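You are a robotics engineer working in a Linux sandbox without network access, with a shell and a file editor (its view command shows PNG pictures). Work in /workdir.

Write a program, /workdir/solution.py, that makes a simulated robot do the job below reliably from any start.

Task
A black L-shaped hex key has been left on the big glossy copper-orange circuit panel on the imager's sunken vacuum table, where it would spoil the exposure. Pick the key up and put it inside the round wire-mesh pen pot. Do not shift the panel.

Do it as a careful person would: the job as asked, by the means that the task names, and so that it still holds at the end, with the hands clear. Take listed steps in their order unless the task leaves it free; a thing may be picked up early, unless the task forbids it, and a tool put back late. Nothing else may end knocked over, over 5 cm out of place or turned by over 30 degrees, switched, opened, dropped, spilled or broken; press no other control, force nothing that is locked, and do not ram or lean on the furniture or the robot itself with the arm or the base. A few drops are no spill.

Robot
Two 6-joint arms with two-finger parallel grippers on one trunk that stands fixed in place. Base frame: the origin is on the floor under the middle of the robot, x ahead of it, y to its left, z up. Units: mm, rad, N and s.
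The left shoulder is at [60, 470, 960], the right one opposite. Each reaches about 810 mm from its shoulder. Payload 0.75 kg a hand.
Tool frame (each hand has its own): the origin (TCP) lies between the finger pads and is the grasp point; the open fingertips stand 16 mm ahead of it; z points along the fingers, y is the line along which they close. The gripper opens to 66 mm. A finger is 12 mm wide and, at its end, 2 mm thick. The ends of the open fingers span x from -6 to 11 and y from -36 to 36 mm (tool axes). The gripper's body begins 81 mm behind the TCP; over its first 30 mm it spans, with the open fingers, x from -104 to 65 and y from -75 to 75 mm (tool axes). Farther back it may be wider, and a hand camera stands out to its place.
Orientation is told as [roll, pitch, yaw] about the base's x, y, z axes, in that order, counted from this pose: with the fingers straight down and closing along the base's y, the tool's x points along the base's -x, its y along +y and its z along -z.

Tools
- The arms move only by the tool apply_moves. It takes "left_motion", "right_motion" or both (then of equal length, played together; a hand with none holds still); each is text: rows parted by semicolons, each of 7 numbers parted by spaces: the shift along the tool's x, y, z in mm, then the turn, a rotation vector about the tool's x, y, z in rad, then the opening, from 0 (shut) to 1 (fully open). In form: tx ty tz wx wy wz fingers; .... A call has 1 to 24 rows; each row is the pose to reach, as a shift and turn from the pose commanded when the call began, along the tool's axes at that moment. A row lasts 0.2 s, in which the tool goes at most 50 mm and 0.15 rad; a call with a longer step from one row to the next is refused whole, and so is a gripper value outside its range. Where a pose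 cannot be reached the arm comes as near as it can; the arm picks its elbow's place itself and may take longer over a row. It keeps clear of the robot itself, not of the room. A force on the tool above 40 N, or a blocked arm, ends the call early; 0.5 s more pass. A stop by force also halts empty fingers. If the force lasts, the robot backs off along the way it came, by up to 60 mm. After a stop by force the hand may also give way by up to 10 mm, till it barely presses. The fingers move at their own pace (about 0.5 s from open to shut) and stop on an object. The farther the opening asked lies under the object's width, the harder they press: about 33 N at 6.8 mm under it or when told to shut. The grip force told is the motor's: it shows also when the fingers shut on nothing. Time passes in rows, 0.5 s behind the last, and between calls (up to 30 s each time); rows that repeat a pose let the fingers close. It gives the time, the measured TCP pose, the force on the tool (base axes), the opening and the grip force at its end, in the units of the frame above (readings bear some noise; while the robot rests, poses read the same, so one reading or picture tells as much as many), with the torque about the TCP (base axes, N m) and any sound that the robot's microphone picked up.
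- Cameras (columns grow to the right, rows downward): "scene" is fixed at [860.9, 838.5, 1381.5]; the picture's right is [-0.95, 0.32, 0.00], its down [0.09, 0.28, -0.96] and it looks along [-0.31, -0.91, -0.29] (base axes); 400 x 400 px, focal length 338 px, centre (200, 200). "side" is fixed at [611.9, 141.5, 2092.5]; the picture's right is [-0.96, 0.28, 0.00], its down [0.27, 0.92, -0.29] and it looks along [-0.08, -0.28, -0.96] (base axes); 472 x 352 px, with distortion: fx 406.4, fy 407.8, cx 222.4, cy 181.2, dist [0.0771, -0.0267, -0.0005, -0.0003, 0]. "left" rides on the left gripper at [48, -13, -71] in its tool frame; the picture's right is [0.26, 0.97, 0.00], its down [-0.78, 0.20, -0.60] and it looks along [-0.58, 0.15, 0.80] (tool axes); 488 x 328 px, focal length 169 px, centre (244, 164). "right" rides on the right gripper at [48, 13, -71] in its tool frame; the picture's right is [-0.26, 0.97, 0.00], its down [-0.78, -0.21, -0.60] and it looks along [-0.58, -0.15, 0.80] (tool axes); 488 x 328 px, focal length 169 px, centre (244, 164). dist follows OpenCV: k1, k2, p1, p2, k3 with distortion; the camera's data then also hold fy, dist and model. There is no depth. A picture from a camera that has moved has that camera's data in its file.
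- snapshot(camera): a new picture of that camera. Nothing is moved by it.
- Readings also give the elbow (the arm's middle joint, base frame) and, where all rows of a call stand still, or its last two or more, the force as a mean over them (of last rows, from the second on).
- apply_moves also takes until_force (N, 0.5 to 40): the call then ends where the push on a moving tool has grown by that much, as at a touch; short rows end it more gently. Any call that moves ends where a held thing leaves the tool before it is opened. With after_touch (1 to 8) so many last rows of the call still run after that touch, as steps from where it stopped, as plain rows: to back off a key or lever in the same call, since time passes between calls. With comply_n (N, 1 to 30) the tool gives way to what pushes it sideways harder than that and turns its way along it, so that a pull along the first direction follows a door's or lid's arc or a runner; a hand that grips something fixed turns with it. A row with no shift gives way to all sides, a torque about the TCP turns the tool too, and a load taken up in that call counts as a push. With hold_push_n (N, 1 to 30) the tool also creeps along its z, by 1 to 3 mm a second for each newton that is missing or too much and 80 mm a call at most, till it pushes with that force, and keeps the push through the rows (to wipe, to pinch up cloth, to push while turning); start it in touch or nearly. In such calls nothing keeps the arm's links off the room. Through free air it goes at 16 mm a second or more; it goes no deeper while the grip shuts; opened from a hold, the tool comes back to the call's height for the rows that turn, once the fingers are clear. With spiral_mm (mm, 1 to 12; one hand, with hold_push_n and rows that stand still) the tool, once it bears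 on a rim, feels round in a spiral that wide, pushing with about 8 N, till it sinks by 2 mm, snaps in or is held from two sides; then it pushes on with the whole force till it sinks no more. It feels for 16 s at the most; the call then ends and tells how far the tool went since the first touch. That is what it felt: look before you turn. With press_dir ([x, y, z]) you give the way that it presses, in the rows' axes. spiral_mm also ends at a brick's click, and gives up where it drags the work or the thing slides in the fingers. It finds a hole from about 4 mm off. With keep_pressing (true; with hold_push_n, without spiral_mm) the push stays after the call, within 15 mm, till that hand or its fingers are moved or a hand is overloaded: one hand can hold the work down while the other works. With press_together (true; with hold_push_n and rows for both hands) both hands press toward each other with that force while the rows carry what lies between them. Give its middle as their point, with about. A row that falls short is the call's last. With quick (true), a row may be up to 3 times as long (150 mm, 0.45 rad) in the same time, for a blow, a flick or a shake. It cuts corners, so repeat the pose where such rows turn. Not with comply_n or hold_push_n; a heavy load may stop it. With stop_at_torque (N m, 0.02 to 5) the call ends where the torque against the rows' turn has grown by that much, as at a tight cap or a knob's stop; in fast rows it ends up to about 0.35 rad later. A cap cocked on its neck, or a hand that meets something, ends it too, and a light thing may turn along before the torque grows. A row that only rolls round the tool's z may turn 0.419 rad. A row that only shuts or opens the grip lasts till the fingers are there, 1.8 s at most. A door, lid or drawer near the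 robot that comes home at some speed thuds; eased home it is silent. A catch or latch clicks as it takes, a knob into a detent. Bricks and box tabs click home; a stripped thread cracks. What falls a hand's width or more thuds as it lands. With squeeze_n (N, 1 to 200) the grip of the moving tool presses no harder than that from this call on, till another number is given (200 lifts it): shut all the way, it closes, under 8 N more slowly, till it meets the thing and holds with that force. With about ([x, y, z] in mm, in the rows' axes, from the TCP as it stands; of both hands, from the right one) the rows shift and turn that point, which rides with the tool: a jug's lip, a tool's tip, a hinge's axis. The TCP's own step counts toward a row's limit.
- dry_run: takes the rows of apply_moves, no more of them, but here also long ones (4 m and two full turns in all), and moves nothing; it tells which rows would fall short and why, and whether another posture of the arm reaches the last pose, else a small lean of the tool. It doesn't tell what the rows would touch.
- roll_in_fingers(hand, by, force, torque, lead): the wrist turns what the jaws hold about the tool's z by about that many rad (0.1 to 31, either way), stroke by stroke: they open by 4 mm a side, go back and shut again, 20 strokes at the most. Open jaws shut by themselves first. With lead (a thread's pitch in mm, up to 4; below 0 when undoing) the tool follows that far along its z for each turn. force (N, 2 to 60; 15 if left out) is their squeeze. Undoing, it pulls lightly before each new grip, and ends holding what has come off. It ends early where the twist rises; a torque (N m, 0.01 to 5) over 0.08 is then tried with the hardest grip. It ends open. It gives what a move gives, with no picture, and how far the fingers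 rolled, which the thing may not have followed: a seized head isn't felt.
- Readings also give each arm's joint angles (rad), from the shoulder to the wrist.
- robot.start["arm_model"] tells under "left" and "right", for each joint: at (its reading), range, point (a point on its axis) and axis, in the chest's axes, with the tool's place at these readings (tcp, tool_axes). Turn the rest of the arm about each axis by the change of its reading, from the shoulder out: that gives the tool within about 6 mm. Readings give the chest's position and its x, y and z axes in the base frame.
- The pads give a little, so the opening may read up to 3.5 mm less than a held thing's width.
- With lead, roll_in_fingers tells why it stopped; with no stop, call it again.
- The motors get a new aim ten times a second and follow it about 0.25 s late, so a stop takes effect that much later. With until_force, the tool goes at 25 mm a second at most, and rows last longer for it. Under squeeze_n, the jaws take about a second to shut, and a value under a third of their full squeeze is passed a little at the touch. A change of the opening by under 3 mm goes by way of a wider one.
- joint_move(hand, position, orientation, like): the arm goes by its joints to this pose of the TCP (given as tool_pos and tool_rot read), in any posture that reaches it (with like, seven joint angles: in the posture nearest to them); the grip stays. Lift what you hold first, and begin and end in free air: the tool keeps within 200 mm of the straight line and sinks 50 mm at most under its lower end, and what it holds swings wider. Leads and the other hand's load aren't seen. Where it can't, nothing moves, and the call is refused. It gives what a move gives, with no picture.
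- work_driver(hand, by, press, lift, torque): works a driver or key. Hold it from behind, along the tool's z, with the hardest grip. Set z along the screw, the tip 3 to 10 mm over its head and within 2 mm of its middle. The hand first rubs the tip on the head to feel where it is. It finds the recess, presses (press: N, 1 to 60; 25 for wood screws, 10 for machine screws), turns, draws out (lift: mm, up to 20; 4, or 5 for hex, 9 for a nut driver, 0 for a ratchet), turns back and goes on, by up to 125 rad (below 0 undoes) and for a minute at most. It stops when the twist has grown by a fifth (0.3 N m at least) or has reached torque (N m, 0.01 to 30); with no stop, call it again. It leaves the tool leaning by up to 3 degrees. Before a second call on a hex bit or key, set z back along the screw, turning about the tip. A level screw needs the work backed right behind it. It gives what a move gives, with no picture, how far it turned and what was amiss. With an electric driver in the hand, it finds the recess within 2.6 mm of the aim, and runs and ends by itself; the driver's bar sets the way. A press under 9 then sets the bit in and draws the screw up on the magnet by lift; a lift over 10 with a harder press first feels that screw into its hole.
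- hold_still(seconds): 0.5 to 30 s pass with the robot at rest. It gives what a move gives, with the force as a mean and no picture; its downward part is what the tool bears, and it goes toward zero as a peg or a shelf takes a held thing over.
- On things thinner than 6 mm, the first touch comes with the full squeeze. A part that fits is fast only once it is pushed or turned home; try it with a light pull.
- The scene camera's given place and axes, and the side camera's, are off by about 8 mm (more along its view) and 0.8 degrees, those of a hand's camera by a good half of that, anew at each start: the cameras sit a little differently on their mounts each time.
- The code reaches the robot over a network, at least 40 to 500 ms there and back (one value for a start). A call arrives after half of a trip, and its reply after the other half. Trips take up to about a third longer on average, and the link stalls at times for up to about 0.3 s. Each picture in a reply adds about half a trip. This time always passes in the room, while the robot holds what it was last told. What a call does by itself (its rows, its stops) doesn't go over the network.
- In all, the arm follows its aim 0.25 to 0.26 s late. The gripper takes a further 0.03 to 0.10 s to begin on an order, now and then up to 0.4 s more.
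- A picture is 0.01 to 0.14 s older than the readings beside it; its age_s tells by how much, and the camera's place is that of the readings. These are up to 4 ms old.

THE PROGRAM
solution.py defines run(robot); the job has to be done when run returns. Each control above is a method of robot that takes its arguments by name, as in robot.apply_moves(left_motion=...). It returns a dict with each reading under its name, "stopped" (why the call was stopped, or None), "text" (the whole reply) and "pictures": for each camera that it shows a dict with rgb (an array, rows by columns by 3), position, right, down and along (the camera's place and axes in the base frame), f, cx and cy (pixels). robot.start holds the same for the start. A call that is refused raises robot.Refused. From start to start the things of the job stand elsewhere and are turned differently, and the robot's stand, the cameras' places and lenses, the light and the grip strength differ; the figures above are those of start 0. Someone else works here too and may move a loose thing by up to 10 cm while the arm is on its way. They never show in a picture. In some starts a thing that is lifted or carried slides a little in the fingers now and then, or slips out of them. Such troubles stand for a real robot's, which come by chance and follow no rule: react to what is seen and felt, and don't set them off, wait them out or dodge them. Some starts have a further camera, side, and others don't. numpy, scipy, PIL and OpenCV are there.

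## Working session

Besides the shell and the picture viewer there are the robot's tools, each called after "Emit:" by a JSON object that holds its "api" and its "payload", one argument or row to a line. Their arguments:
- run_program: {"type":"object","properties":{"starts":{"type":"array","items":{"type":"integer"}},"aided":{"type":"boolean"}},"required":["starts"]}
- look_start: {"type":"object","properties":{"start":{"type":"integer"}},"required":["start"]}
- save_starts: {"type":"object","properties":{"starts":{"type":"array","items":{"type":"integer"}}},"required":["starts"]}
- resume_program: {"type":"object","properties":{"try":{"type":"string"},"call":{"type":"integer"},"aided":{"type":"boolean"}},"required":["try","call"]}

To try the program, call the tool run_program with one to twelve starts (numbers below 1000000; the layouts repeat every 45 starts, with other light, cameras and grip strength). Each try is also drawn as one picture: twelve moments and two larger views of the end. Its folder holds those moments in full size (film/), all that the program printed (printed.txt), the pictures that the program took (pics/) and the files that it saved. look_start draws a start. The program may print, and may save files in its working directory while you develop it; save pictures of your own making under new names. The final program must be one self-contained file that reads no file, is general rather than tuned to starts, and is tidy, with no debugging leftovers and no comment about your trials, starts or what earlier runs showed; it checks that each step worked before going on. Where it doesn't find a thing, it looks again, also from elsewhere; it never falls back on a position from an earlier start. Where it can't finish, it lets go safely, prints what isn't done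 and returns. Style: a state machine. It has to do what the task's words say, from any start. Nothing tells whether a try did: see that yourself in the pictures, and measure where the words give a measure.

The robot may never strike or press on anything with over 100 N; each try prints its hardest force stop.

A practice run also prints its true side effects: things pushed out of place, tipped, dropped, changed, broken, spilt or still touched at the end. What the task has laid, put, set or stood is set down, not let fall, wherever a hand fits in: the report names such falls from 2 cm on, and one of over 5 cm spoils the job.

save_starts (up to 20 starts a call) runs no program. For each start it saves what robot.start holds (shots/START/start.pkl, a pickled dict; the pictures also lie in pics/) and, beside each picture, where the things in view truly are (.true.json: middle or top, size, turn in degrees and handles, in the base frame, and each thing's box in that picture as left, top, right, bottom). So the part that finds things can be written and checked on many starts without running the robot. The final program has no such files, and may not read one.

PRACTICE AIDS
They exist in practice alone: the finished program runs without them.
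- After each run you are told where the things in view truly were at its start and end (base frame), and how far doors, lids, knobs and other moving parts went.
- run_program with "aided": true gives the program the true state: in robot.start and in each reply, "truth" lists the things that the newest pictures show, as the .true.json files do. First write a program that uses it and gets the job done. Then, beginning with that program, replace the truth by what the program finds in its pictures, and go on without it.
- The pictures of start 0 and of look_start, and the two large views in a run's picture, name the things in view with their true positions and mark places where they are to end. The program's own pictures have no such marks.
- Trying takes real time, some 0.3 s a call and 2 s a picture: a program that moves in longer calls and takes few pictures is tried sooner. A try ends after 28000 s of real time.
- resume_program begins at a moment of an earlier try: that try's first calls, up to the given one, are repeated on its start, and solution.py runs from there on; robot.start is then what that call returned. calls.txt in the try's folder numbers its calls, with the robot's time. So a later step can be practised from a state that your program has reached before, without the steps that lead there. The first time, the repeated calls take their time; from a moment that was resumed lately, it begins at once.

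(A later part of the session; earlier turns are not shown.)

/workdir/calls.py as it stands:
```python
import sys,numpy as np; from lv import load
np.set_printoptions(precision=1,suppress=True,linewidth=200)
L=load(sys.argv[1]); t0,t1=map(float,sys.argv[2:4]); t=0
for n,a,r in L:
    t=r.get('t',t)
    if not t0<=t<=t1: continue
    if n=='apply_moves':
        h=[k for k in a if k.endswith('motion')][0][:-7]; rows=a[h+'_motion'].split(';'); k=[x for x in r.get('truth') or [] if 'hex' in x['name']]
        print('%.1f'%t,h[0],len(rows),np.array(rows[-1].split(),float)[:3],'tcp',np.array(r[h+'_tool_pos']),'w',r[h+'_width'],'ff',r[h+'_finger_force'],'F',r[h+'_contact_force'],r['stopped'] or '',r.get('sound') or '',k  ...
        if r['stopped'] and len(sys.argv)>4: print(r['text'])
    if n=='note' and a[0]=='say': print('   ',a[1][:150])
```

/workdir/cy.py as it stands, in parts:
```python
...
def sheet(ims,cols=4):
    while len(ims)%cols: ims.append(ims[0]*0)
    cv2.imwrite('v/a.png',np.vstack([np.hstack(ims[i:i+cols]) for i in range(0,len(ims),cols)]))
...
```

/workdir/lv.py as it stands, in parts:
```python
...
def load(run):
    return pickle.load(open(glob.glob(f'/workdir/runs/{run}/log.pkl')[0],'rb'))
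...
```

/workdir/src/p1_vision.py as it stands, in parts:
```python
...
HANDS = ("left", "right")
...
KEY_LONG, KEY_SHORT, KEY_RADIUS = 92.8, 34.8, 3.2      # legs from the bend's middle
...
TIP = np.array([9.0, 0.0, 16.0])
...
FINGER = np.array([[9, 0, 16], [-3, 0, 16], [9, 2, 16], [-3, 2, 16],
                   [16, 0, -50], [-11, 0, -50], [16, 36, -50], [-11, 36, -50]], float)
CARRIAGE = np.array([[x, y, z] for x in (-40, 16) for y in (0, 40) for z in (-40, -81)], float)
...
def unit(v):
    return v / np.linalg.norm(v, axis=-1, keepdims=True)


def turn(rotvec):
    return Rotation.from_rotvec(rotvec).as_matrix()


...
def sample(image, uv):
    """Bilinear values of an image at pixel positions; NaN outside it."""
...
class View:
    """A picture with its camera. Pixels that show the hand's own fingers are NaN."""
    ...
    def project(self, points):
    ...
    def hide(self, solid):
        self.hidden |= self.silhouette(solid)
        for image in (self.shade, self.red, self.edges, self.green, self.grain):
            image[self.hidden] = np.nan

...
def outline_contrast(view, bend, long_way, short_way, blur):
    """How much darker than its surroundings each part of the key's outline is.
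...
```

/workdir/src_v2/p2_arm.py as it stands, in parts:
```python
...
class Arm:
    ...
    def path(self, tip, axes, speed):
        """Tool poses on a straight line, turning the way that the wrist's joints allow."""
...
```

View /workdir/v/a.png

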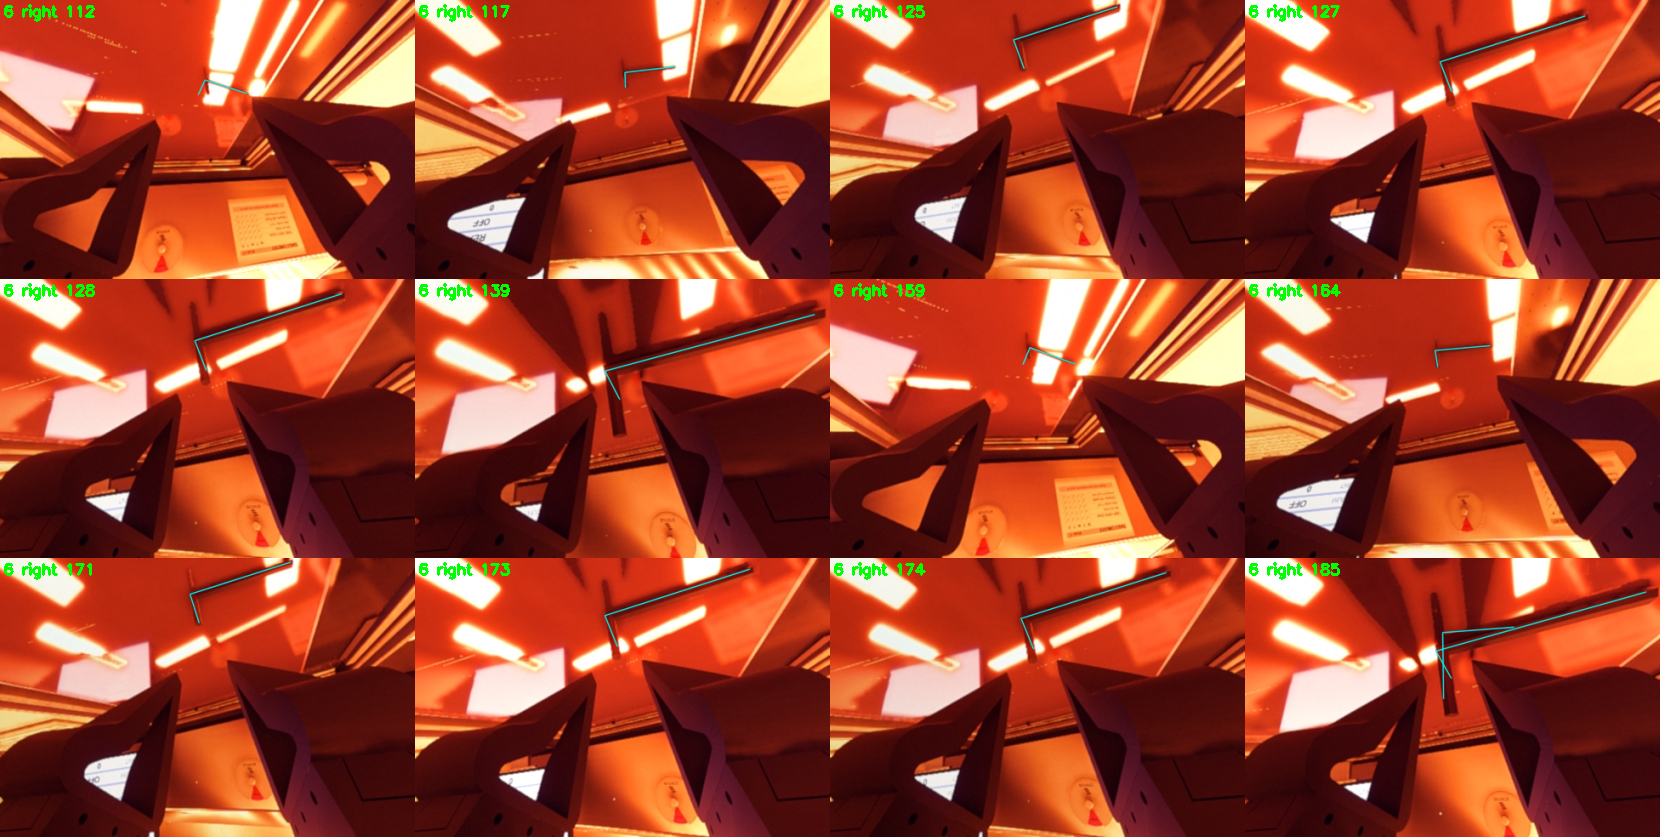

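```bash
cd /workdir && python3 calls.py 020_start23 132 186 | cut -c1-170; python3 vw.py 020_start23:130:226
```

```text
133.2 l 3 [0. 0. 0.] tcp [ 375.8 -147.7  917.5] w 4.8 ff 31.1 F [-5.3, 6.3, 0.2]   ([414.0, -164.0, 903.0], -71.0, 0)
135.1 l 7 [-35.2   4.3 -35.4] tcp [ 375.6 -145.7  938.7] w 4.8 ff 31.0 F [-2.8, 3.9, -8.5]   ([412.0, -162.0, 923.0], -72.0, 2)
136.1 l 2 [-12.    1.5 -12.1] tcp [ 376.1 -146.5  953.1] w 4.8 ff 30.7 F [-0.9, 1.0, -8.9]   ([411.0, -163.0, 938.0], -72.0, 3)
    STATE carry_to_pot
    insertion 0.2s ('leans', [41, 41], 'room', 11.2)
141.6 l 24 [  40.8   54.8 -100. ] tcp [ 396.1  -39.6 1012.6] w 4.8 ff 30.7 F [12.2, -19.9, 2.7]   ([401.0, -59.0, 970.0], -56.0, 107)
147.0 l 24 [-150.8  -23.8 -164.4] tcp [ 452.7  164.7 1097.8] w 4.8 ff 31.1 F [14.4, -9.0, 5.7]   ([454.0, 135.0, 1065.0], -60.0, 118)
148.0 l 2 [ -0.8 -13.4 -27.6] tcp [ 455.8  184.8 1115.1] w 4.8 ff 31.1 F [1.5, -1.0, -7.9]   ([456.0, 156.0, 1082.0], -59.0, 116)
    STATE sight_pot
    insertion 0.1s ('leans', [41, 41], 'room', 11.2)
149.5 l 4 [ 13.5  -6.5 -16.6] tcp [ 454.4  184.5 1142.4] w 4.8 ff 30.7 F [-3.5, 1.6, -8.8]   ([454.0, 155.0, 1109.0], -59.0, 117)
150.2 l 1 [-0. -0. -0.] tcp [ 454.4  184.6 1142.8] w 4.8 ff 30.6 F [-2.5, 0.6, -9.1]   ([454.0, 155.0, 1110.0], -59.0, 117)
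    search_pot 0.2s near [500.  80. 907.] s0.41|[497.  -2. 898.] s0.03
    STATE stand_in_pot
152.9 l 9 [ 75.7 -29.2  72.1] tcp [ 497.7   90.  1156.5] w 4.8 ff 30.8 F [-19.2, 13.6, -13.3]   ([496.0, 67.0, 1118.0], -55.0, 111)
154.4 l 4 [-22.   10.3  29.2] tcp [ 504.1   86.2 1100.9] w 4.8 ff 31.2 F [21.3, -13.9, 8.9]   ([504.0, 63.0, 1063.0], -55.0, 111)
155.2 l 1 [-0.1  5.7 -2.1] tcp [ 498.    86.1 1100.6] w 4.8 ff 31.1 F [20.4, -13.7, 9.1]   ([498.0, 63.0, 1063.0], -55.0, 111)
156.5 l 4 [-20.6   3.7  28.7] tcp [ 499.8   84.  1071. ] w 4.8 ff 30.9 F [15.5, -12.0, 6.6]   ([501.0, 60.0, 1034.0], -57.0, 113)
157.3 l 1 [-2.   1.1 -2. ] tcp [ 498.8   85.8 1065.5] w 4.8 ff 31.1 F [18.4, -15.0, 6.4]   ([500.0, 61.0, 1029.0], -57.0, 113)
158.8 l 5 [-18.5   9.   46.9] tcp [ 504.6   78.6 1040.5] w 4.8 ff 30.6 F [3.6, -0.8, 5.6]   ([509.0, 54.0, 1004.0], -55.0, 114)
159.6 l 1 [2.2 2.  1. ] tcp [ 501.9   74.9 1038.4] w 4.8 ff 30.9 F [4.9, -1.6, 6.5]   ([506.0, 50.0, 1002.0], -55.0, 114)
    fit_pot [503.  82. 912.] s-0.48 rim 0.31 TRUE [506.0, 50.0, 1002.0] yaw -55.0 tilt 114
    STATE sight_pot
    insertion 0.1s ('leans', [41, 41], 'room', 11.1)
162.9 l 12 [ 61.5 -27.7 -78.7] tcp [ 500.6   75.5 1138.3] w 4.8 ff 31.5 F [-20.2, 14.2, -12.8]   ([500.0, 50.0, 1101.0], -56.0, 114)
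165.5 l 10 [-83.7  48.6 -82.7] tcp [ 432.8  177.  1128. ] w 4.8 ff 31.5 F [13.6, -8.7, 7.2]   ([437.0, 151.0, 1088.0], -45.0, 111)
    search_pot 0.2s near [498.  83. 902.] s0.51|[491.  17. 901.] s0.02
    STATE stand_in_pot
168.2 l 9 [ 77.1 -31.4  72.9] tcp [ 494.    93.2 1137. ] w 4.8 ff 31.5 F [-15.3, 13.9, -11.8]   ([500.0, 70.0, 1096.0], -44.0, 111)
169.2 l 2 [-15.1   7.2  19.1] tcp [ 497.5   91.  1108.5] w 4.8 ff 31.4 F [9.8, -7.5, 7.4]   ([504.0, 68.0, 1068.0], -43.0, 111)
170.0 l 1 [1.2 2.6 0. ] tcp [ 494.9   88.3 1106.4] w 4.8 ff 30.9 F [11.0, -7.2, 7.8]   ([501.0, 65.0, 1066.0], -44.0, 111)
171.3 l 4 [-22.3   7.   26.2] tcp [ 495.8   87.6 1070.6] w 4.8 ff 31.2 F [11.6, -9.9, 5.2]   ([503.0, 64.0, 1030.0], -45.0, 112)
172.9 l 5 [-21.3  10.3  44.5] tcp [ 503.1   81.8 1034.8] w 4.8 ff 30.6 F [3.8, -3.0, 7.4]   ([513.0, 59.0, 995.0], -43.0, 113)
173.7 l 1 [1.5 1.6 0.6] tcp [ 501.2   80.1 1034.3] w 4.8 ff 30.8 F [3.1, -0.2, 6.3]   ([511.0, 57.0, 994.0], -44.0, 113)
    fit_pot [492.  83. 902.] s-0.48 rim 0.59 TRUE [511.0, 57.0, 994.0] yaw -44.0 tilt 113
175.2 l 4 [-11.9   9.2  11.3] tcp [ 497.4   79.8 1015.8] w 4.8 ff 31.0 F [4.2, -3.2, 7.0]   ([508.0, 57.0, 975.0], -43.0, 113)
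176.0 l 1 [-1.9  1.1  1.4] tcp [ 496.8   79.6 1012.2] w 4.8 ff 30.3 F [3.7, -3.7, 5.9]   ([507.0, 57.0, 972.0], -43.0, 113)
176.8 l 1 [-1.9  0.7  1.5] tcp [ 496.6   79.6 1010.8] w 4.8 ff 31.0 F [4.0, -2.0, 6.3]   ([507.0, 57.0, 970.0], -43.0, 113)
177.5 l 1 [-1.9  0.7  1.5] tcp [ 495.8   79.9 1007.6] w 4.8 ff 30.8 F [6.2, -3.9, 7.8]   ([507.0, 58.0, 967.0], -43.0, 113)
178.3 l 1 [-1.8  0.3  1.8] tcp [ 496.5   78.9 1007.3] w 4.8 ff 31.2 F [9.6, -7.8, 10.1]   ([508.0, 57.0, 967.0], -43.0, 113)
179.1 l 1 [-2.2  0.5  1.4] tcp [ 496.8   78.4 1007.2] w 4.8 ff 31.0 F [11.7, -10.3, 11.6]   ([508.0, 56.0, 967.0], -43.0, 113)
180.0 l 2 [ 5.7 -2.6 -7.1] tcp [ 495.5   80.2 1007.5] w 4.8 ff 30.6 F [-2.4, 2.3, -0.4]   ([506.0, 58.0, 967.0], -44.0, 113)
    touched [-0.8 -0.5 10.2] F [-2.4, 2.3, -0.4]
181.4 l 3 [0. 0. 0.] tcp [ 494.2   81.3 1006.2] w 12.0 ff 0.0 F [-8.3, 5.5, -3.2]   ([575.0, 67.0, 904.0], -174.0, 3)
183.5 l 8 [ 38.8 -17.8 -48.4] tcp [ 495.3   80.7 1052. ] w 12.0 ff 0.0 F [-1.2, 1.4, -8.7]   ([575.0, 67.0, 904.0], -174.0, 3)
184.3 l 1 [ 4.4 -2.  -5.4] tcp [ 495.4   80.2 1059.7] w 12.0 ff 0.1 F [-2.8, 0.9, -9.1]   ([575.0, 67.0, 904.0], -174.0, 3)
    STATE check
185.1 l 1 [  9.2  -4.2 -11.4] tcp [ 496.    80.  1078.3] w 12.0 ff 0.1 F [-3.1, 3.3, -7.9]   ([575.0, 67.0, 904.0], -174.0, 3)
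```

View /workdir/v/a.png

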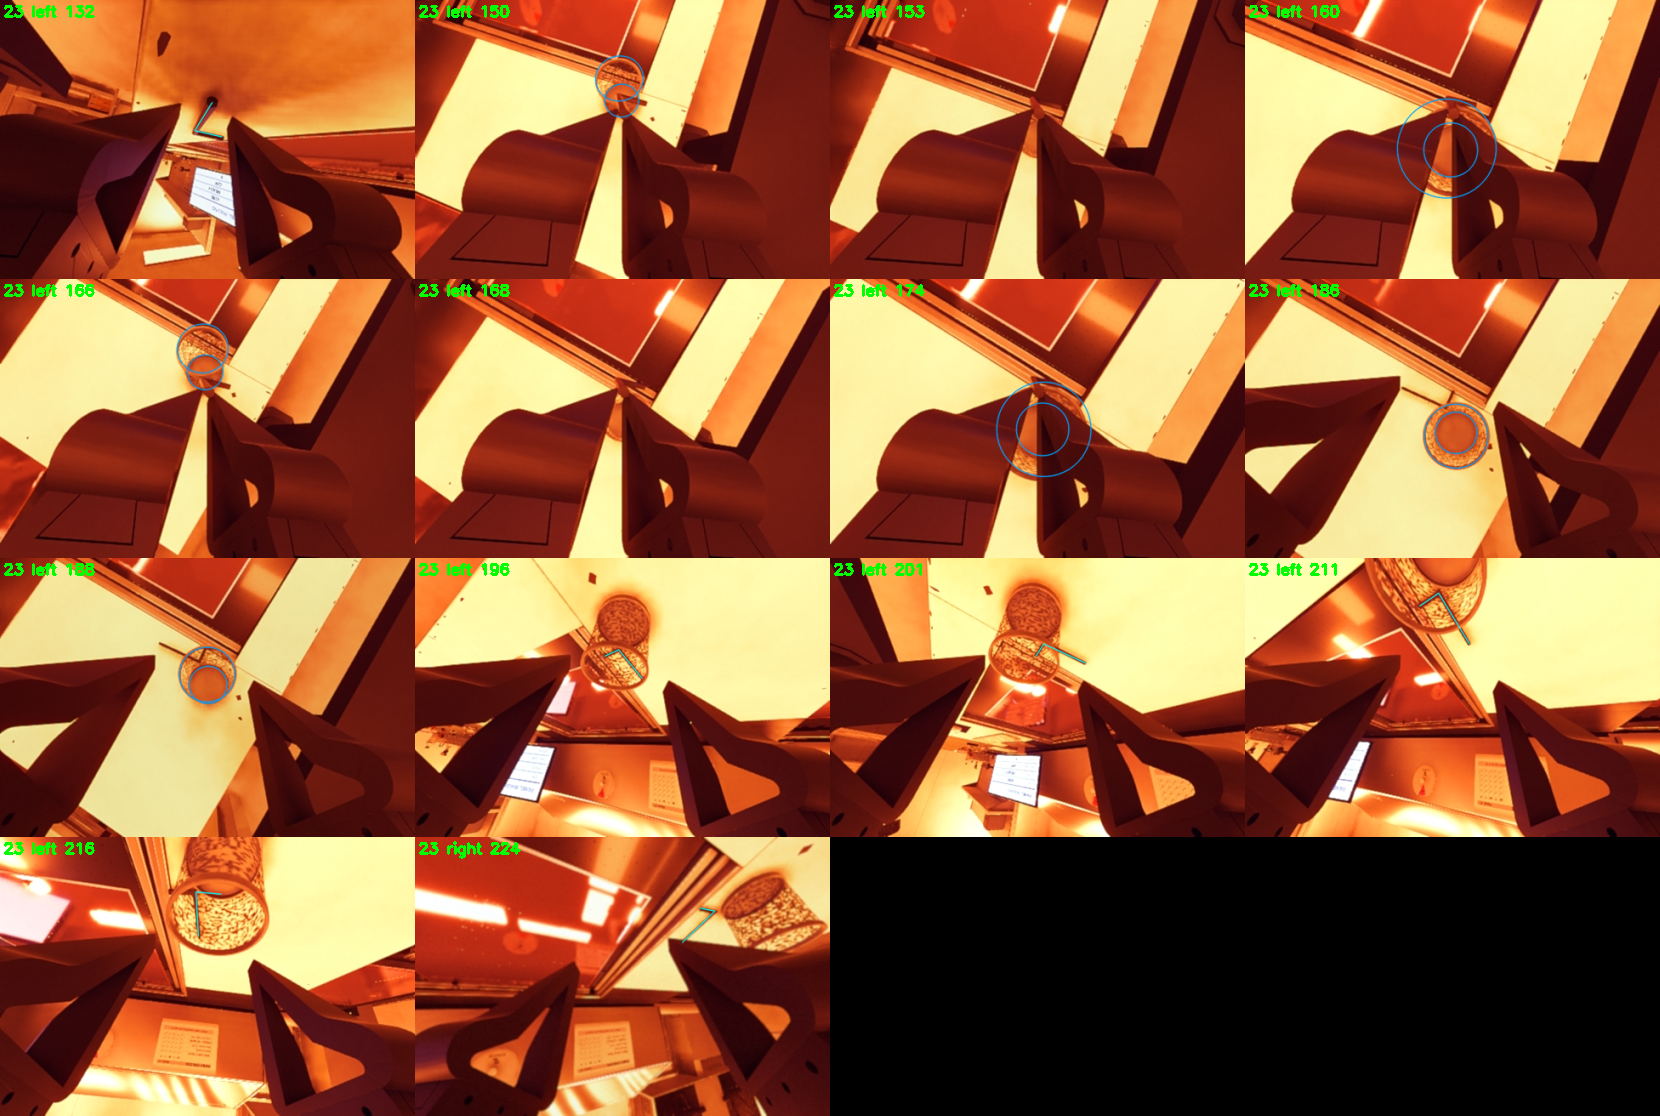

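```bash
cd /workdir && ls runs | tr '\n' ' '; cat lv.py; cat > sl.py <<'EOF'
import sys,glob,os; from vw import *
import pickle
out=[]
for d in sorted(glob.glob('runs/0[012]*')):
    run=os.path.basename(d)
    if not os.path.exists(d+'/log.pkl') or run<'005': continue
    try: L=load(run)
    except Exception as e: continue
    state=None; load_=None; t=0; tr=None; pic=None; cur=None
    for n,a,r in L:
        t=r.get('t',t)
        for x in r.get('truth') or []:
            if 'hex' in x['name']: tr=x
        if n=='snapshot': pic=r['pictures'][a['camera']]; rd=r
        if n=='note' and a[0]=='say' and a[1].startswith('STATE'):
            state=a[1].split()[1]
            if state=='carry_to_pot': cur=dict(run=run,looks=[],start=L[0][2]); out.append(cur)
        if n=='note' and a[0]=='load' and cur is not None: cur['load']=a[1]
        if n=='note' and a[0]=='view' and len(a)>9 and a[9] and state in('sight_pot','stand_in_pot') and cur is not None:
            cur['looks'].append(dict(t=t,pic=pic,arm=a[1],pos=a[2],cax=a[3],tip=a[4],width=a[5],mount=a[6],axes=a[8],truth=tr,state=state))
out=[o for o in out if o['looks'] and 'load' in o]
for o in out:
    s=[]
    for l in o['looks']:
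        way=l['axes']@unit(o['load'][5]-o['load'][0]); z=l['axes'][:,2]
        exp=np.degrees(np.arccos(np.clip(-(way@unit(-z*[1,1,0]))*1,-1,1)))
        s.append('%d/%d'%(l['truth']['tilt'],exp))
    print(o['run'],' '.join(s))
    o['start']={'pictures':{k:{kk:vv for kk,vv in v.items()} for k,v in o['start']['pictures'].items() if k in HANDS},**{k:v for k,v in o['start'].items() if 'tool' in k}}
pickle.dump(out,open('holds.pkl','wb'))
EOF
OMP_NUM_THREADS=1 python3 sl.py | column -c 200
```

```text
003_start0 004_start0 004_start11 004_start23 005_start0 006_start0 006_start1 006_start12 006_start6 007_start12 007_start24 007_start6 007_start7 008_start45 008_start48 008_start50 008_start55 008_start56 008_start61 008_start63 008_start64 008_start66 008_start68 008_start71 008_start74 009_start0 009_start1 009_start12 009_start24 009_start6 009_start7 010_start2 010_start3 010_start4 010_start5 010_start6 010_start7 010_start8 010_start9 011_start7 012_start10 012_start11 012_start13 012_start14 012_start15 012_start16 012_start17 012_start18 012_start19 012_start20 013_start21 013_start22 013_start23 013_start24 013_start25 013_start26 013_start27 013_start28 013_start29 014_start23 015_start23 016_start24 017_start23 018_start23 019_start24 020_start1 020_start15 020_start17 020_start20 020_start23 020_start25 020_start26 020_start6 import pickle,sys,cv2,numpy as np,glob
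def load(run):
    return pickle.load(open(glob.glob(f'/workdir/runs/{run}/log.pkl')[0],'rb'))
def sheet(ims,cols,out='/workdir/v/a.png',scale=1,gamma=1,labels=None):
    ims=[cv2.resize(i,None,fx=scale,fy=scale,interpolation=cv2.INTER_CUBIC if scale>1 else cv2.INTER_AREA) if scale!=1 else i for i in ims]
    H=max(i.shape[0] for i in ims);W=max(i.shape[1] for i in ims)
    rows=(len(ims)+cols-1)//cols
    M=np.zeros((rows*H,cols*W,3),np.uint8)
    for i,im in enumerate(ims):
        if im.ndim==2: im=np.dstack([im]*3)
        M[i//cols*H:i//cols*H+im.shape[0],i%cols*W:i%cols*W+im.shape[1]]=im
        cv2.putText(M,str(labels[i] if labels else i),(i%cols*W+3,i//cols*H+16),0,0.5,(0,255,0),2)
    M=(255*(M/255.)**gamma).astype('uint8')
    cv2.imwrite(out,M[:,:,::-1])bash: column: command not found
Exception ignored on flushing sys.stdout:
BrokenPipeError: [Errno 32] Broken pipe
```

```bash
cd /workdir && OMP_NUM_THREADS=1 python3 sl.py | sed 's/_start/:/' | tr '\n' '|'
```

```text
009:0 85/81 86/81 86/81|009:1 107/75 108/74 108/75|009:12 81/82 81/82 80/81|009:24 79/82 80/84 79/83|009:24 75/76 75/77 74/75|010:2 81/85 80/84 81/85|010:3 80/82 81/84 81/84 80/83 81/84 81/84 80/83 81/84 81/85 80/83 81/84 81/85|010:4 91/84 92/85 92/85|010:5 86/89 83/86 84/87|010:6 81/81 84/82 83/81|010:7 94/96 95/98 87/90 96/97 95/96 87/89|010:8 83/83 85/85 85/86|010:9 79/80 80/81 82/81|012:10 92/91 96/95 86/87|012:11 72/75 71/77 71/77|012:13 94/95 94/96 86/89|012:14 80/82 80/83 81/84|012:15 94/85 93/85 94/85|012:16 84/86 89/90 80/81|012:17 71/74 71/75 70/75|012:18 79/81 79/80 79/80|012:19 82/85 80/84 81/85|012:20 96/91 99/93 90/85|013:21 72/73 71/75 71/76|013:22 80/84 80/83 79/83|013:24 79/83 79/83 80/83|013:25 80/79 82/82 82/81|013:26 86/83 83/80 84/81|013:27 76/80 81/82 81/81|013:28 72/75 69/76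 69/76|013:29 76/74 76/74 78/73|020:1 74/73 75/73 75/74|020:15 87/85 87/85 87/85|020:17 72/76 72/76 71/76|020:20 90/91 92/93 84/84|020:23 117/89 111/86 114/88 111/87 111/87 113/87|020:25 78/80 78/82 78/82|020:26 87/82 84/80 85/80|
```

```bash
cd /workdir && cat > sl2.py <<'EOF'
import sys,pickle; from vw import *
H=pickle.load(open('holds.pkl','rb'))
def toolview(o,l,rgb=None):
    v=View(dict(l['pic'],rgb=l['pic']['rgb'] if rgb is None else rgb)); v.position=l['mount']-TIP; v.axes=l['axes'].T@l['cax']; return v
if __name__=='__main__':
  ims=[];lab=[]
  for i in map(int,sys.argv[1:]):
    o=H[i]; ls=o['looks']
    for k,rgb in enumerate([ls[0]['pic']['rgb'],ls[1]['pic']['rgb'],np.maximum(ls[0]['pic']['rgb'],ls[1]['pic']['rgb']),ls[1]['pic']['rgb']]):
        v=toolview(o,ls[0],rgb); c=v.project(np.zeros(3)).round().astype(int); S=3
        im=cv2.resize(rgb,None,fx=S,fy=S,interpolation=cv2.INTER_CUBIC)
        if k==3:
          g=o['load'][0]+unit(o['load'][5]-o['load'][0])*(KEY_LONG-15)
          for a in (0,.25,.5,.75):
            P=g+(o['load'][[5,0,7]]-g)@turn([0,a,0]).T
            uv=(v.project(P)+.5)*S-.5; cv2.polylines(im,[(uv*8).astype(np.int32)],False,(0,255,255),1,cv2.LINE_AA,3)
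        ims.append(im[(c[1]-45)*S:(c[1]+40)*S,(c[0]-60)*S:(c[0]+60)*S]); lab.append(o['run'])
  sheet(ims,4,labels=lab)
EOF
python3 sl2.py 1 35 17 7 0 2
```

```text
(no output)
```

View /workdir/v/a.png

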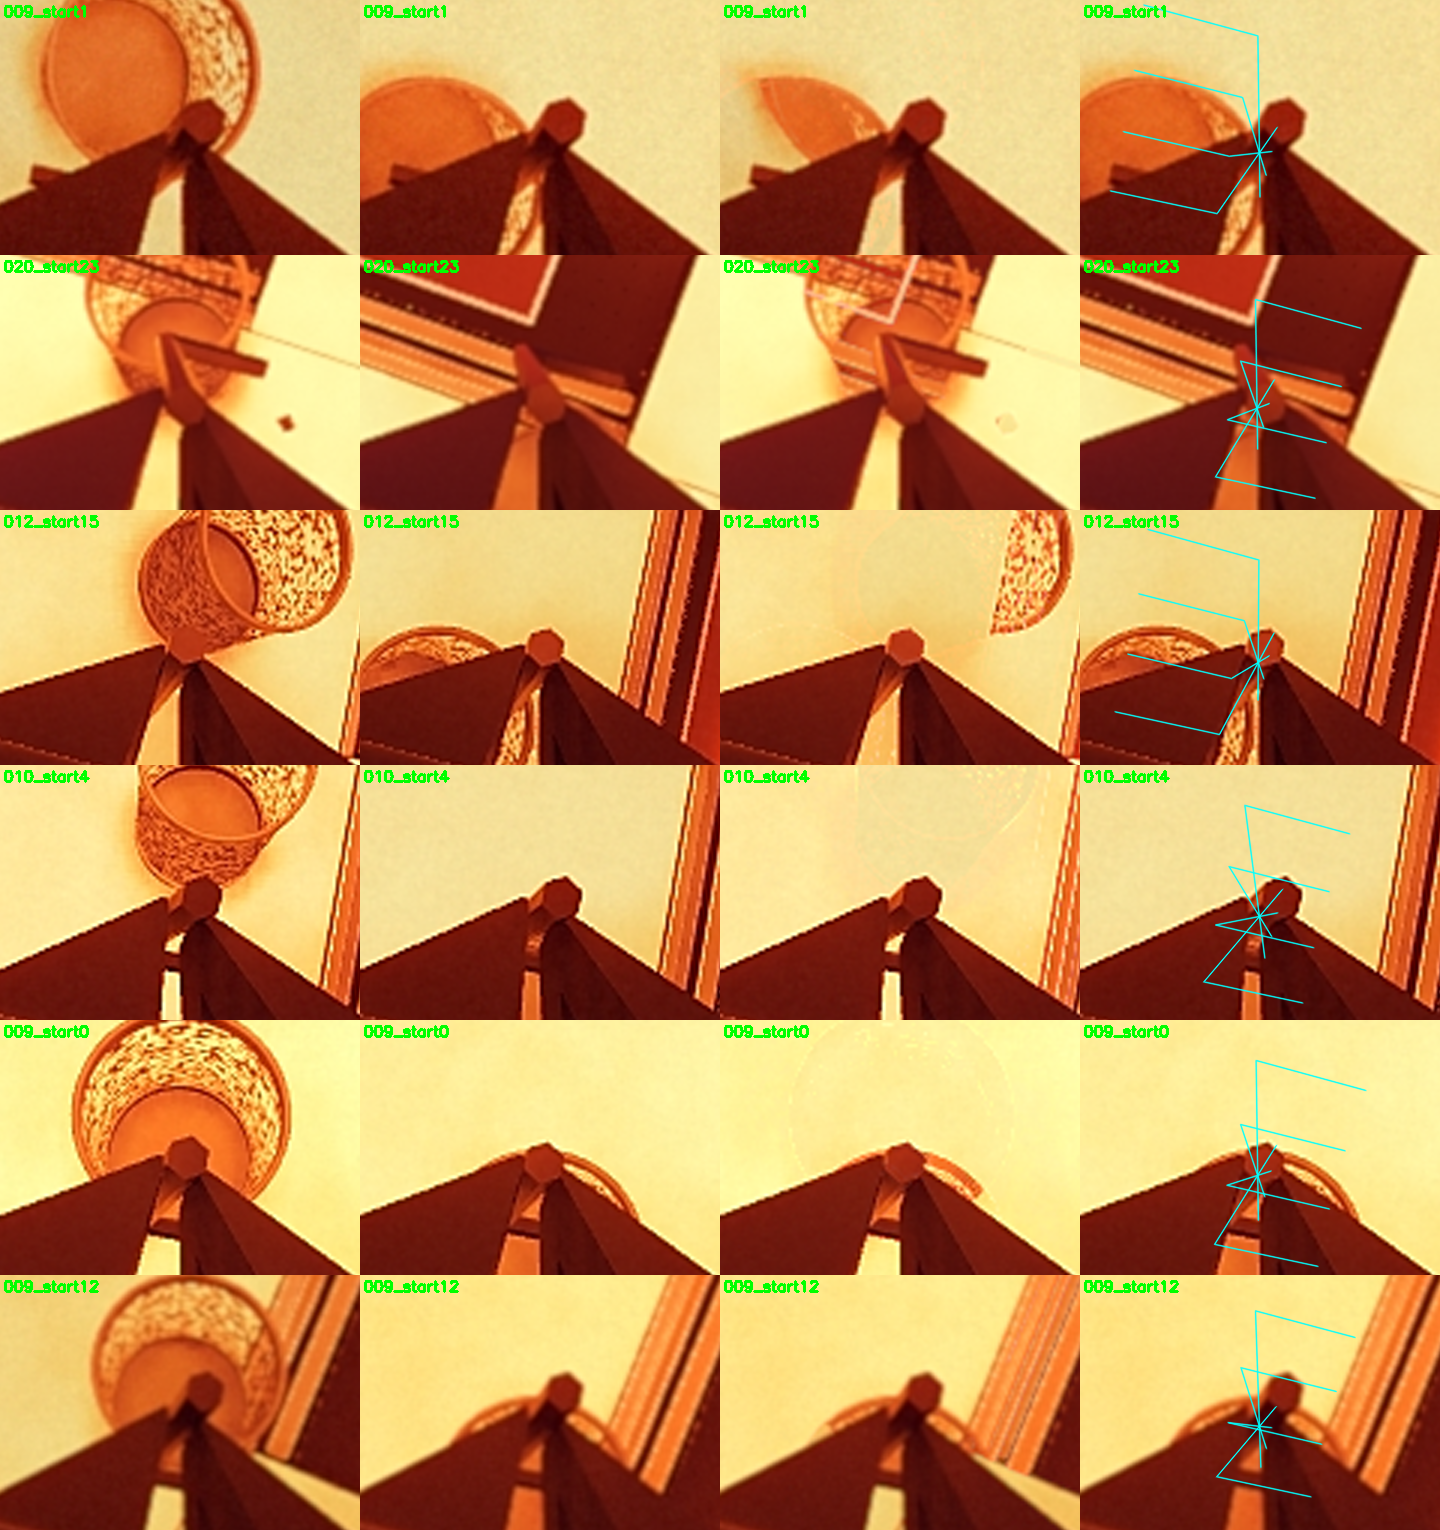

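```bash
cd /workdir && cat mc.py; cat cy.py | head -40; cat > sl3.py <<'EOF'
import sys,pickle; from sl2 import *
def fit(v,load):
    grip=load[0]+unit(load[5]-load[0])*(KEY_LONG-15)
    ang=np.arange(0.2,1.5,0.015); best=[]
    for roll in (-.1,-.05,0,.05,.1):
        R=turn(ang[:,None]*[0,1,0])@turn(np.cross(unit(load[5]-load[0]),[0,1,0])*roll)
        P=grip+(load-grip)@R.transpose(0,2,1)
        parts=outline_contrast(v,P[:,0],unit(P[:,5]-P[:,0]),unit(P[:,7]-P[:,0]),0.)
        s=np.nan_to_num(parts[:,[4,5,7]],nan=0.).mean(1); best.append((s.max(),ang[s.argmax()],roll,parts[s.argmax()].round(1)))
    return max(best,key=lambda b:b[0])
for i,o in enumerate(H):
    ls=o['looks']
    for k in range(len(ls)-1):
        if ls[k]['state']=='sight_pot' and ls[k+1]['state']!='sight_pot':
            v=toolview(o,ls[k],np.maximum(ls[k]['pic']['rgb'],ls[k+1]['pic']['rgb']))
            for side in(-1,1):
                for solid in(FINGER,CARRIAGE): v.hide((solid+[0,ls[k]['width']/2,0])*[1,side,1]-TIP)
            b=fit(v,o['load']); print(i,o['run'],'%.2f a%.2f r%.2f'%b[:3],b[3] if b[0]>.3 else '')
EOF
OMP_NUM_THREADS=1 python3 sl3.py
```

```text
from cy import *
rng=np.random.default_rng(1); out=[]
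for run,arm,load_,pot,c,key,k0,right in cases(['010*','012*','013*']):
    L=load(run); k=[x for x in L[0][2]['truth'] if 'hex' in x['name']] or [x for n,a,r in L for x in r.get('truth') or [] if 'hex' in x['name']]
    c0=np.array(k[0]['centre']); d0=np.linalg.norm((c0-right.shoulder)[:2])
    if d0<670: out+=[(d0,1)]*12; continue
    G=lifting_grasps([right]); row=[]
    for a in np.arange(12)*np.pi/6:
        m=c0+heading(a)*rng.uniform(50,100); yaw=np.radians(90+rng.uniform(-25,25)); kk=Key(np.zeros(3),yaw,-1); kk.bend=m-kk.long_way*45-kk.short_way*16
        b=max(g.comfort(kk,pot,c) for g in G); out.append((np.linalg.norm((m-right.shoulder)[:2]),b))
        if b<0.1: row.append('%.0f:%.2f'%out[-1])
    print(run,c0[:2],round(d0),*row)
o=np.array(out); print((o[:,1]<=0).mean(),(o[:,1]<0.1).mean())
import sys,glob,pickle; from lv import load
exec(''.join(open('src/%s.py'%n).read() for n in('p1_vision','p2_arm','p3_plan','p4_job')))
np.set_printoptions(precision=1,suppress=True,linewidth=200)
class R: pass
def cases(pats):
  for p in sorted(x for pat in pats for x in glob.glob('runs/%s/log.pkl'%pat)):
    run=p.split('/')[1]; L=load(run); r0=R(); r0.start=L[0][2]; arm=Arm(r0,'left'); pot=None; done=False; keys=[]
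    for n,a,r in L:
        if n=='apply_moves': last=r
        if n!='note': continue
        if a[0]=='view' and a[1]=='left': arm.tilt,arm.mount=a[7],a[6]
        if a[0]=='pot' and (pot is None or a[2]>pot.score): pot=Pot(a[1],a[2])
        if a[0]=='key': key=Key(a[1],a[2],a[3])
        if a[0]=='say' and a[1].startswith('relay') and not keys: keys.append(key)
        if a[0] in('counter','corners'): c=Counter.__new__(Counter); c.ground=ground_grid(WORKSPACE,5.,COUNTER_Z); c.corner,c.bed_corner=a[1:] if a[0]=='corners' else pickle.load(open('corners.pkl','rb'))[run]
        if a[0]=='load' and not done:
            done=True; arm.reading=last; arm.aim_tcp,arm.aim_axes=arm.read_pose(); arm.aim_tcp=arm.aim_tcp+UP*10
            out=(run,arm,a[1],pot,c,key,keys[0],Arm(r0,'right')); break
    if done: yield out
def draw(c,pot,paths,title):
    im=np.dstack([np.where(c.margin(c.ground)>0,200,60)]*3).astype(np.uint8); im=cv2.resize(im,None,fx=2.5,fy=2.5,interpolation=0)
    px=lambda p:(int((p[1]-WORKSPACE[2])/2),int((p[0]-WORKSPACE[0])/2))
    cv2.circle(im,px(pot.base),19,(0,120,0),2)
    for pts in paths:
        h=np.clip((pts[:,2].mean()-900)/160,0,1); col=(int(255*(1-h)),0,int(255*h))
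        cv2.line(im,px(pts[0]),px(pts[5]),col,1); cv2.line(im,px(pts[0]),px(pts[7]),col,1)
    im=im[:280,130:600].copy(); cv2.putText(im,title,(5,270),0,0.5,(0,200,255)); return im
def sheet(ims,cols=4):
    while len(ims)%cols: ims.append(ims[0]*0)
    cv2.imwrite('v/a.png',np.vstack([np.hstack(ims[i:i+cols]) for i in range(0,len(ims),cols)]))
def route(arm,g,key,pot,c):
    tip,axes=g.pose(key); load_=(g.gripped(key).points()-tip)@axes
    arm.aim_axes=arm.tilt.T@axes; arm.aim_tcp=np.r_[tip[:2],CARRY_Z+10]-arm.aim_axes@TIP
    ins=plan_insertion(arm,load_,pot,c)
    if ins is None: return None
    above,inside=ins; S=sighting_place(arm,above,load_,pot)
    w1=[]; W=w2=carrying_way(arm,load_,S,above,pot,c)
    step=max(np.linalg.norm(a[0]-b[0]) for a,b in zip(W[:-1],W[1:])); ease=min(arm.ease(t+m@TIP,arm.tilt@m) for t,m in W)
    return load_,w1,w2,step,ease
if __name__=='__main__':
5 010_start2 0.23 a1.18 r0.10 
6 010_start3 0.50 a0.64 r0.10 [-0.1  0.1  nan  nan  0.   0.5  nan  1.  -0.2]
6 010_start3 0.51 a0.53 r0.10 [ 0.1 -0.5  nan  nan  nan  0.6  nan  1.  -0.7]
6 010_start3 0.51 a0.53 r0.10 [ 0.  -0.5  nan  nan  nan  0.6  nan  1.  -0.8]
6 010_start3 0.49 a0.53 r0.10 [ 0.1 -0.5  nan  nan  nan  0.5  nan  1.  -0.8]
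7 010_start4 0.47 a0.46 r0.10 [ 0.  -0.1  nan  nan  nan  0.4  nan  1.  -0. ]
8 010_start5 0.58 a1.00 r-0.10 [-0.   0.1  nan  nan  0.8  0.9  nan  0.  -0.8]
9 010_start6 0.16 a0.44 r0.10 
10 010_start7 0.46 a0.59 r0.10 [ 0.2 -0.   nan  nan  0.   0.5  nan  0.9  0.5]
10 010_start7 0.44 a0.59 r0.10 [ 0.4 -0.1  nan  nan -0.1  0.6  nan  0.9  0.1]
11 010_start8 0.54 a0.58 r0.10 [ 0.8  0.1  nan  nan  0.3  0.4  nan  0.9 -0. ]
12 010_start9 0.13 a0.47 r0.00 
13 012_start10 0.30 a1.46 r0.10 
14 012_start11 0.22 a0.62 r0.10 
15 012_start13 0.46 a0.46 r0.10 [ 0.  -0.5  nan  nan  0.2  0.2  nan  1.  -0.7]
16 012_start14 0.21 a0.55 r0.10 
17 012_start15 0.06 a0.47 r0.00 
18 012_start16 0.36 a1.49 r-0.10 [ 0.  -0.   0.2 -0.   0.1  0.   nan  1.  -0. ]
19 012_start17 0.15 a0.47 r0.10 
20 012_start18 0.43 a0.65 r0.10 [ 0.   0.   nan  nan -0.1  0.5  nan  0.9 -0. ]
21 012_start19 0.43 a1.42 r-0.10 [ 0.2 -0.1  0.5  nan  0.2  0.1  nan  0.9  0. ]
22 012_start20 0.45 a0.41 r0.05 [ 0.  -0.   nan  nan  nan  0.4  nan  0.9 -0. ]
23 013_start21 0.28 a0.44 r-0.05 
24 013_start22 0.58 a0.88 r-0.05 [ 0.1 -0.2  nan  nan  0.6  0.4  nan  0.7  0.2]
25 013_start24 0.26 a0.88 r0.00 
26 013_start25 0.15 a0.49 r0.10 
27 013_start26 0.32 a0.49 r0.10 [0.  0.  nan nan nan 0.2 nan 0.8 0.2]
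28 013_start27 0.15 a0.58 r0.10 
29 013_start28 0.19 a0.46 r-0.05 
30 013_start29 0.46 a1.42 r-0.10 [ 0.  -0.   0.   0.2  0.3  0.1  nan  1.  -0. ]
31 020_start1 0.30 a0.44 r0.05 [ nan  0.2  nan  nan -0.   0.6  nan  0.3 -0. ]
32 020_start15 0.15 a0.52 r0.10 
33 020_start17 0.16 a0.47 r0.10 
34 020_start20 0.39 a0.38 r0.10 [ 0.  -0.   nan  nan  nan  0.4  nan  0.8 -0.1]
35 020_start23 0.90 a0.58 r0.00 [-0.   0.7  nan  nan  0.9  0.9  nan  0.9  0.8]
35 020_start23 0.89 a0.52 r0.00 [ 0.1 -0.6  nan  nan  0.9  0.9  nan  0.8  0.8]
36 020_start25 0.20 a1.04 r-0.10 
37 020_start26 0.39 a0.56 r0.10 [ 0.1  0.   nan  nan -0.1  0.4  nan  0.9 -0.1]
```

```bash
cd /workdir && cat > sl3.py <<'EOF'
import sys,pickle; from sl2 import *
def fit(v,load):
    grip=load[0]+unit(load[5]-load[0])*(KEY_LONG-15)
    ang=np.arange(0.1,1.5,0.015); best=[]
    for roll in (-.04,0,.04):
        R=turn(ang[:,None]*[0,1,0])@turn(np.cross(unit(load[5]-load[0]),[0,1,0])*roll)
        P=grip+(load-grip)@R.transpose(0,2,1)
        leg=P[:,:1]+np.linspace(.45,.9,6)[:,None]*(P[:,7]-P[:,0])[:,None]
        across=unit(np.cross((P[:,7]-P[:,0])[:,None],leg-v.position))
        mid=np.max([sample(v.red,v.project(leg+across*d)) for d in(-1.2,0,1.2)],0)
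        sides=np.stack([sample(v.red,v.project(leg+across*d)) for d in(-6,6)])
        end=sample(v.red,v.project(P[:,7]+4*unit(P[:,7]-P[:,0])))
        out=np.fmin(*sides)
        step=np.c_[out-mid,end-mid[:,-1]]
        s=np.nan_to_num(np.tanh(step/.3),nan=0.).mean(1); j=s.argmax(); best.append((s.max(),ang[j],roll,step[j].round(1),np.exp(np.nanmean(mid[j]))))
    return max(best,key=lambda b:b[0])
import warnings; warnings.simplefilter('ignore')
for i,o in enumerate(H):
    ls=o['looks']
    for k in range(len(ls)-1):
        if k==0 or ls[k]['state']=='sight_pot' and ls[k+1]['state']!='sight_pot':
            v=toolview(o,ls[k],np.maximum(ls[k]['pic']['rgb'],ls[k+1]['pic']['rgb']))
            for side in(-1,1):
                for solid in(FINGER,CARRIAGE): v.hide((solid+[0,ls[k]['width']/2,0])*[1,side,1]-TIP)
            b=fit(v,o['load'])
            print(i,o['run'],'%.2f a%.2f r%.2f'%b[:3],b[3:] if b[0]>.2 else '')
EOF
OMP_NUM_THREADS=1 python3 sl3.py
```

```text
0 009_start0 0.04 a0.35 r-0.04 
1 009_start1 0.07 a0.10 r0.04 
2 009_start12 0.21 a0.44 r0.00 (array([ 0.3,  0.4,  0.5, -0.2, -0.1, -0. , -0. ], dtype=float32), np.float32(225.93549))
3 009_start24 0.24 a0.47 r0.04 (array([ 0.8,  0.5,  0.1,  0.2, -0.3, -0.2,  0. ], dtype=float32), np.float32(151.1382))
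4 009_start24 0.18 a0.42 r0.04 
5 010_start2 0.15 a0.51 r-0.04 
6 010_start3 0.15 a0.51 r0.04 
6 010_start3 0.14 a0.51 r0.04 
6 010_start3 0.11 a0.51 r0.04 
6 010_start3 0.13 a0.51 r0.04 
7 010_start4 0.55 a0.46 r0.04 (array([ 0. ,  0.6,  0.6,  0.6,  0.5, -0. ,  0. ], dtype=float32), np.float32(197.97057))
8 010_start5 0.64 a0.97 r-0.04 (array([ 0.3,  0.3,  0.3,  0.3,  0.3,  0.3, -0. ], dtype=float32), np.float32(199.82108))
9 010_start6 0.07 a0.47 r0.04 
10 010_start7 0.14 a0.43 r0.04 
10 010_start7 0.14 a0.43 r0.04 
11 010_start8 0.23 a0.52 r-0.04 (array([ 0.1,  0.1,  0.6,  0. ,  0. , -0. , -0. ], dtype=float32), np.float32(171.15492))
12 010_start9 0.13 a0.56 r0.00 
13 012_start10 0.17 a0.51 r0.04 
14 012_start11 0.38 a0.51 r0.04 (array([ 0.5,  0.6,  0.3,  0.2, -0.2, -0. ,  0. ], dtype=float32), np.float32(206.05627))
15 012_start13 0.36 a0.42 r0.04 (array([0. , 0.4, 0. , 0. , 0.5, 0.1, 0.1], dtype=float32), np.float32(167.48422))
16 012_start14 0.52 a0.52 r0.04 (array([ 0.7,  0.4,  0.6,  0.6, -0. , -0. ,  0. ], dtype=float32), np.float32(168.46703))
17 012_start15 0.01 a0.22 r0.04 
18 012_start16 0.40 a0.43 r0.04 (array([ 0.5,  0.7,  0.5, -0. ,  0. , -0. , -0. ], dtype=float32), np.float32(216.79196))
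19 012_start17 0.26 a0.47 r0.04 (array([ 0.2,  0.2,  0.2, -0. ,  0. , -0. , -0. ], dtype=float32), np.float32(268.51004))
20 012_start18 0.13 a0.44 r0.04 
21 012_start19 0.10 a0.88 r-0.04 
22 012_start20 0.68 a0.40 r0.00 (array([0. , 0.3, 0.5, 0.2, 0.3, 0.5, 0.5], dtype=float32), np.float32(195.18358))
23 013_start21 0.22 a0.52 r0.04 (array([ 0.2,  0.1,  0.6,  0.1, -0.1, -0.1, -0. ], dtype=float32), np.float32(200.60315))
24 013_start22 0.32 a1.10 r0.04 (array([-0. , -0. ,  0.3,  0.5,  0.3, -0.3,  0.3], dtype=float32), np.float32(166.5707))
25 013_start24 0.14 a0.47 r0.04 
26 013_start25 0.28 a0.47 r0.04 (array([0.5, 0.5, 0. , 0. , 0. , 0. , 0. ], dtype=float32), np.float32(247.50513))
27 013_start26 0.22 a0.52 r0.00 (array([ 0.1,  0. ,  0.2,  0.2, -0. ,  0. ,  0. ], dtype=float32), np.float32(234.31021))
28 013_start27 0.09 a0.54 r-0.04 
29 013_start28 0.32 a0.43 r0.04 (array([ 0.2,  0.1,  0.1,  0.3, -0. ,  0. ,  0. ], dtype=float32), np.float32(232.59137))
30 013_start29 0.52 a0.51 r0.04 (array([ 0.6,  0.5,  0.6,  0.6, -0. , -0. , -0. ], dtype=float32), np.float32(198.27467))
31 020_start1 0.38 a0.43 r0.04 (array([ 0.3,  0.4,  0.4,  0. ,  0. , -0. ,  0. ], dtype=float32), np.float32(228.21068))
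32 020_start15 0.25 a0.51 r0.04 (array([ 0.6,  0.6, -0. , -0. , -0. , -0. , -0. ], dtype=float32), np.float32(236.69142))
33 020_start17 0.20 a0.47 r0.04 (array([0.2, 0.2, 0.1, 0. , 0. , 0. , 0. ], dtype=float32), np.float32(277.9075))
34 020_start20 0.20 a0.40 r0.00 (array([ 0. ,  0.3,  0.2,  0. , -0. , -0. ,  0. ], dtype=float32), np.float32(271.57983))
35 020_start23 0.75 a0.56 r0.00 (array([0.2, 0.2, 0.2, 0.4, 0.4, 0.4, 0.4], dtype=float32), np.float32(195.0526))
35 020_start23 0.91 a0.51 r0.04 (array([0.6, 0.4, 0.3, 0.5, 0.6, 0.5, 0.5], dtype=float32), np.float32(161.7709))
36 020_start25 0.08 a0.54 r-0.04 
37 020_start26 0.09 a0.51 r0.04 
```

```bash
cd /workdir && cat > sl3.py <<'EOF'
import sys,pickle; from sl2 import *
def fit(v,V,load):
    grip=load[0]+unit(load[5]-load[0])*(KEY_LONG-15)
    ang=np.arange(0.1,1.5,0.015); best=[]
    for roll in (-.04,0,.04):
        R=turn(ang[:,None]*[0,1,0])@turn(np.cross(unit(load[5]-load[0]),[0,1,0])*roll)
        P=grip+(load-grip)@R.transpose(0,2,1)
        leg=P[:,:1]+np.linspace(.4,.9,6)[:,None]*(P[:,7]-P[:,0])[:,None]
        across=unit(np.cross((P[:,7]-P[:,0])[:,None],leg-v.position))
        G=lambda X:np.log(sample(v.green,v.project(X))+20)
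        mid=np.max([G(leg+across*d) for d in(-1,0,1)],0)
        sides=np.stack([G(leg+across*d) for d in(-6.5,6.5)])
        end=G(P[:,7]+5*unit(P[:,7]-P[:,0]))
        out=np.fmin(*sides)
        step=np.c_[out-mid,end-mid[:,-1]]
        diff=abs(sample(V[0].shade,v.project(leg))-sample(V[1].shade,v.project(leg)))
        T=np.nan_to_num(np.tanh(step/.5),nan=0.)
        s=np.minimum(T[:,:6].mean(1)*1.5,T[:,6]); j=s.argmax(); best.append((s.max(),ang[j],roll,step[j].round(1),diff[j].round(1),sample(v.green,v.project(leg[j])).round()))
    return max(best,key=lambda b:b[0])
import warnings; warnings.simplefilter('ignore'); np.set_printoptions(linewidth=200)
for i,o in enumerate(H):
    ls=o['looks']
    for k in range(len(ls)-1):
        if k==0 or ls[k]['state']=='sight_pot' and ls[k+1]['state']!='sight_pot':
            v=toolview(o,ls[k],np.maximum(ls[k]['pic']['rgb'],ls[k+1]['pic']['rgb']))
            for side in(-1,1):
                for solid in(FINGER,CARRIAGE): v.hide((solid+[0,ls[k]['width']/2,0])*[1,side,1]-TIP)
            b=fit(v,[toolview(o,l) for l in ls[k:k+2]],o['load'])
            if b[0]>.2: print(i,o['run'],'%.2f a%.2f r%.2f'%b[:3],*b[3:])
EOF
OMP_NUM_THREADS=1 python3 sl3.py
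```

```text
2 009_start12 0.21 a0.32 r-0.04 [nan nan nan nan 0.5 0.4 0.1] [0.2 0.3 0.2 0.3 0.2 0.2] [ nan  nan  nan  nan 113. 109.]
4 009_start24 0.31 a0.42 r0.04 [0.2 nan nan nan nan 0.5 0.5] [0.  0.  0.  0.1 0.  0. ] [ 3. nan nan nan nan 71.]
8 010_start5 0.24 a1.17 r0.00 [0.1 0.1 0.1 0.1 0.1 0.1 0.5] [0.1 0.1 0.1 0.1 0.1 0.1] [49. 48. 48. 47. 48. 48.]
11 010_start8 0.23 a0.52 r0.04 [-0.4 -0.7  0.4  0.4  0.9  0.1  0.3] [0.2 0.1 0.  0.1 0.1 1.3] [ 71.  42.  15.  17.  18. 125.]
13 012_start10 0.57 a1.44 r-0.04 [-0.2  0.5  0.8  0.4  0.1  0.   0.6] [0.4 0.3 0.2 0.2 0.3 0.1] [60. 61. 57. 57. 92. 74.]
15 012_start13 0.42 a0.42 r0.04 [-0.3  0.5  0.4  0.1  1.1  0.1  0.2] [0.3 0.1 0.1 0.1 0.1 0.4] [125.  42.  22.  22.  24. 173.]
22 012_start20 0.98 a0.40 r0.00 [0.  0.5 1.4 1.2 1.2 1.  1.1] [0.3 0.2 0.  0.1 0.  0.1] [221. 110.  38.  27.  26.  63.]
24 013_start22 0.25 a1.10 r0.04 [-0.1 -0.1  0.1  1.   0.4 -0.2  0.3] [0.1 0.  0.4 0.6 0.3 0.3] [111. 126.  83.  27.  11.  12.]
31 020_start1 0.23 a0.44 r0.04 [1.2 1.3 1.1 0.5 0.2 0.1 0.1] [0.  0.1 0.  0.1 0.2 0.4] [ 44.  42.  44. 110. 151. 181.]
35 020_start23 0.98 a0.56 r0.04 [0.5 0.5 0.5 0.5 0.9 1.  1.2] [0.5 0.5 0.5 0.5 0.5 0.5] [47. 46. 47. 49. 47. 46.]
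35 020_start23 0.99 a0.51 r0.04 [1.  0.9 0.6 0.7 1.1 1.2 1.3] [0.  0.1 0.  0.  0.  0. ] [27. 30. 32. 34. 36. 40.]
```

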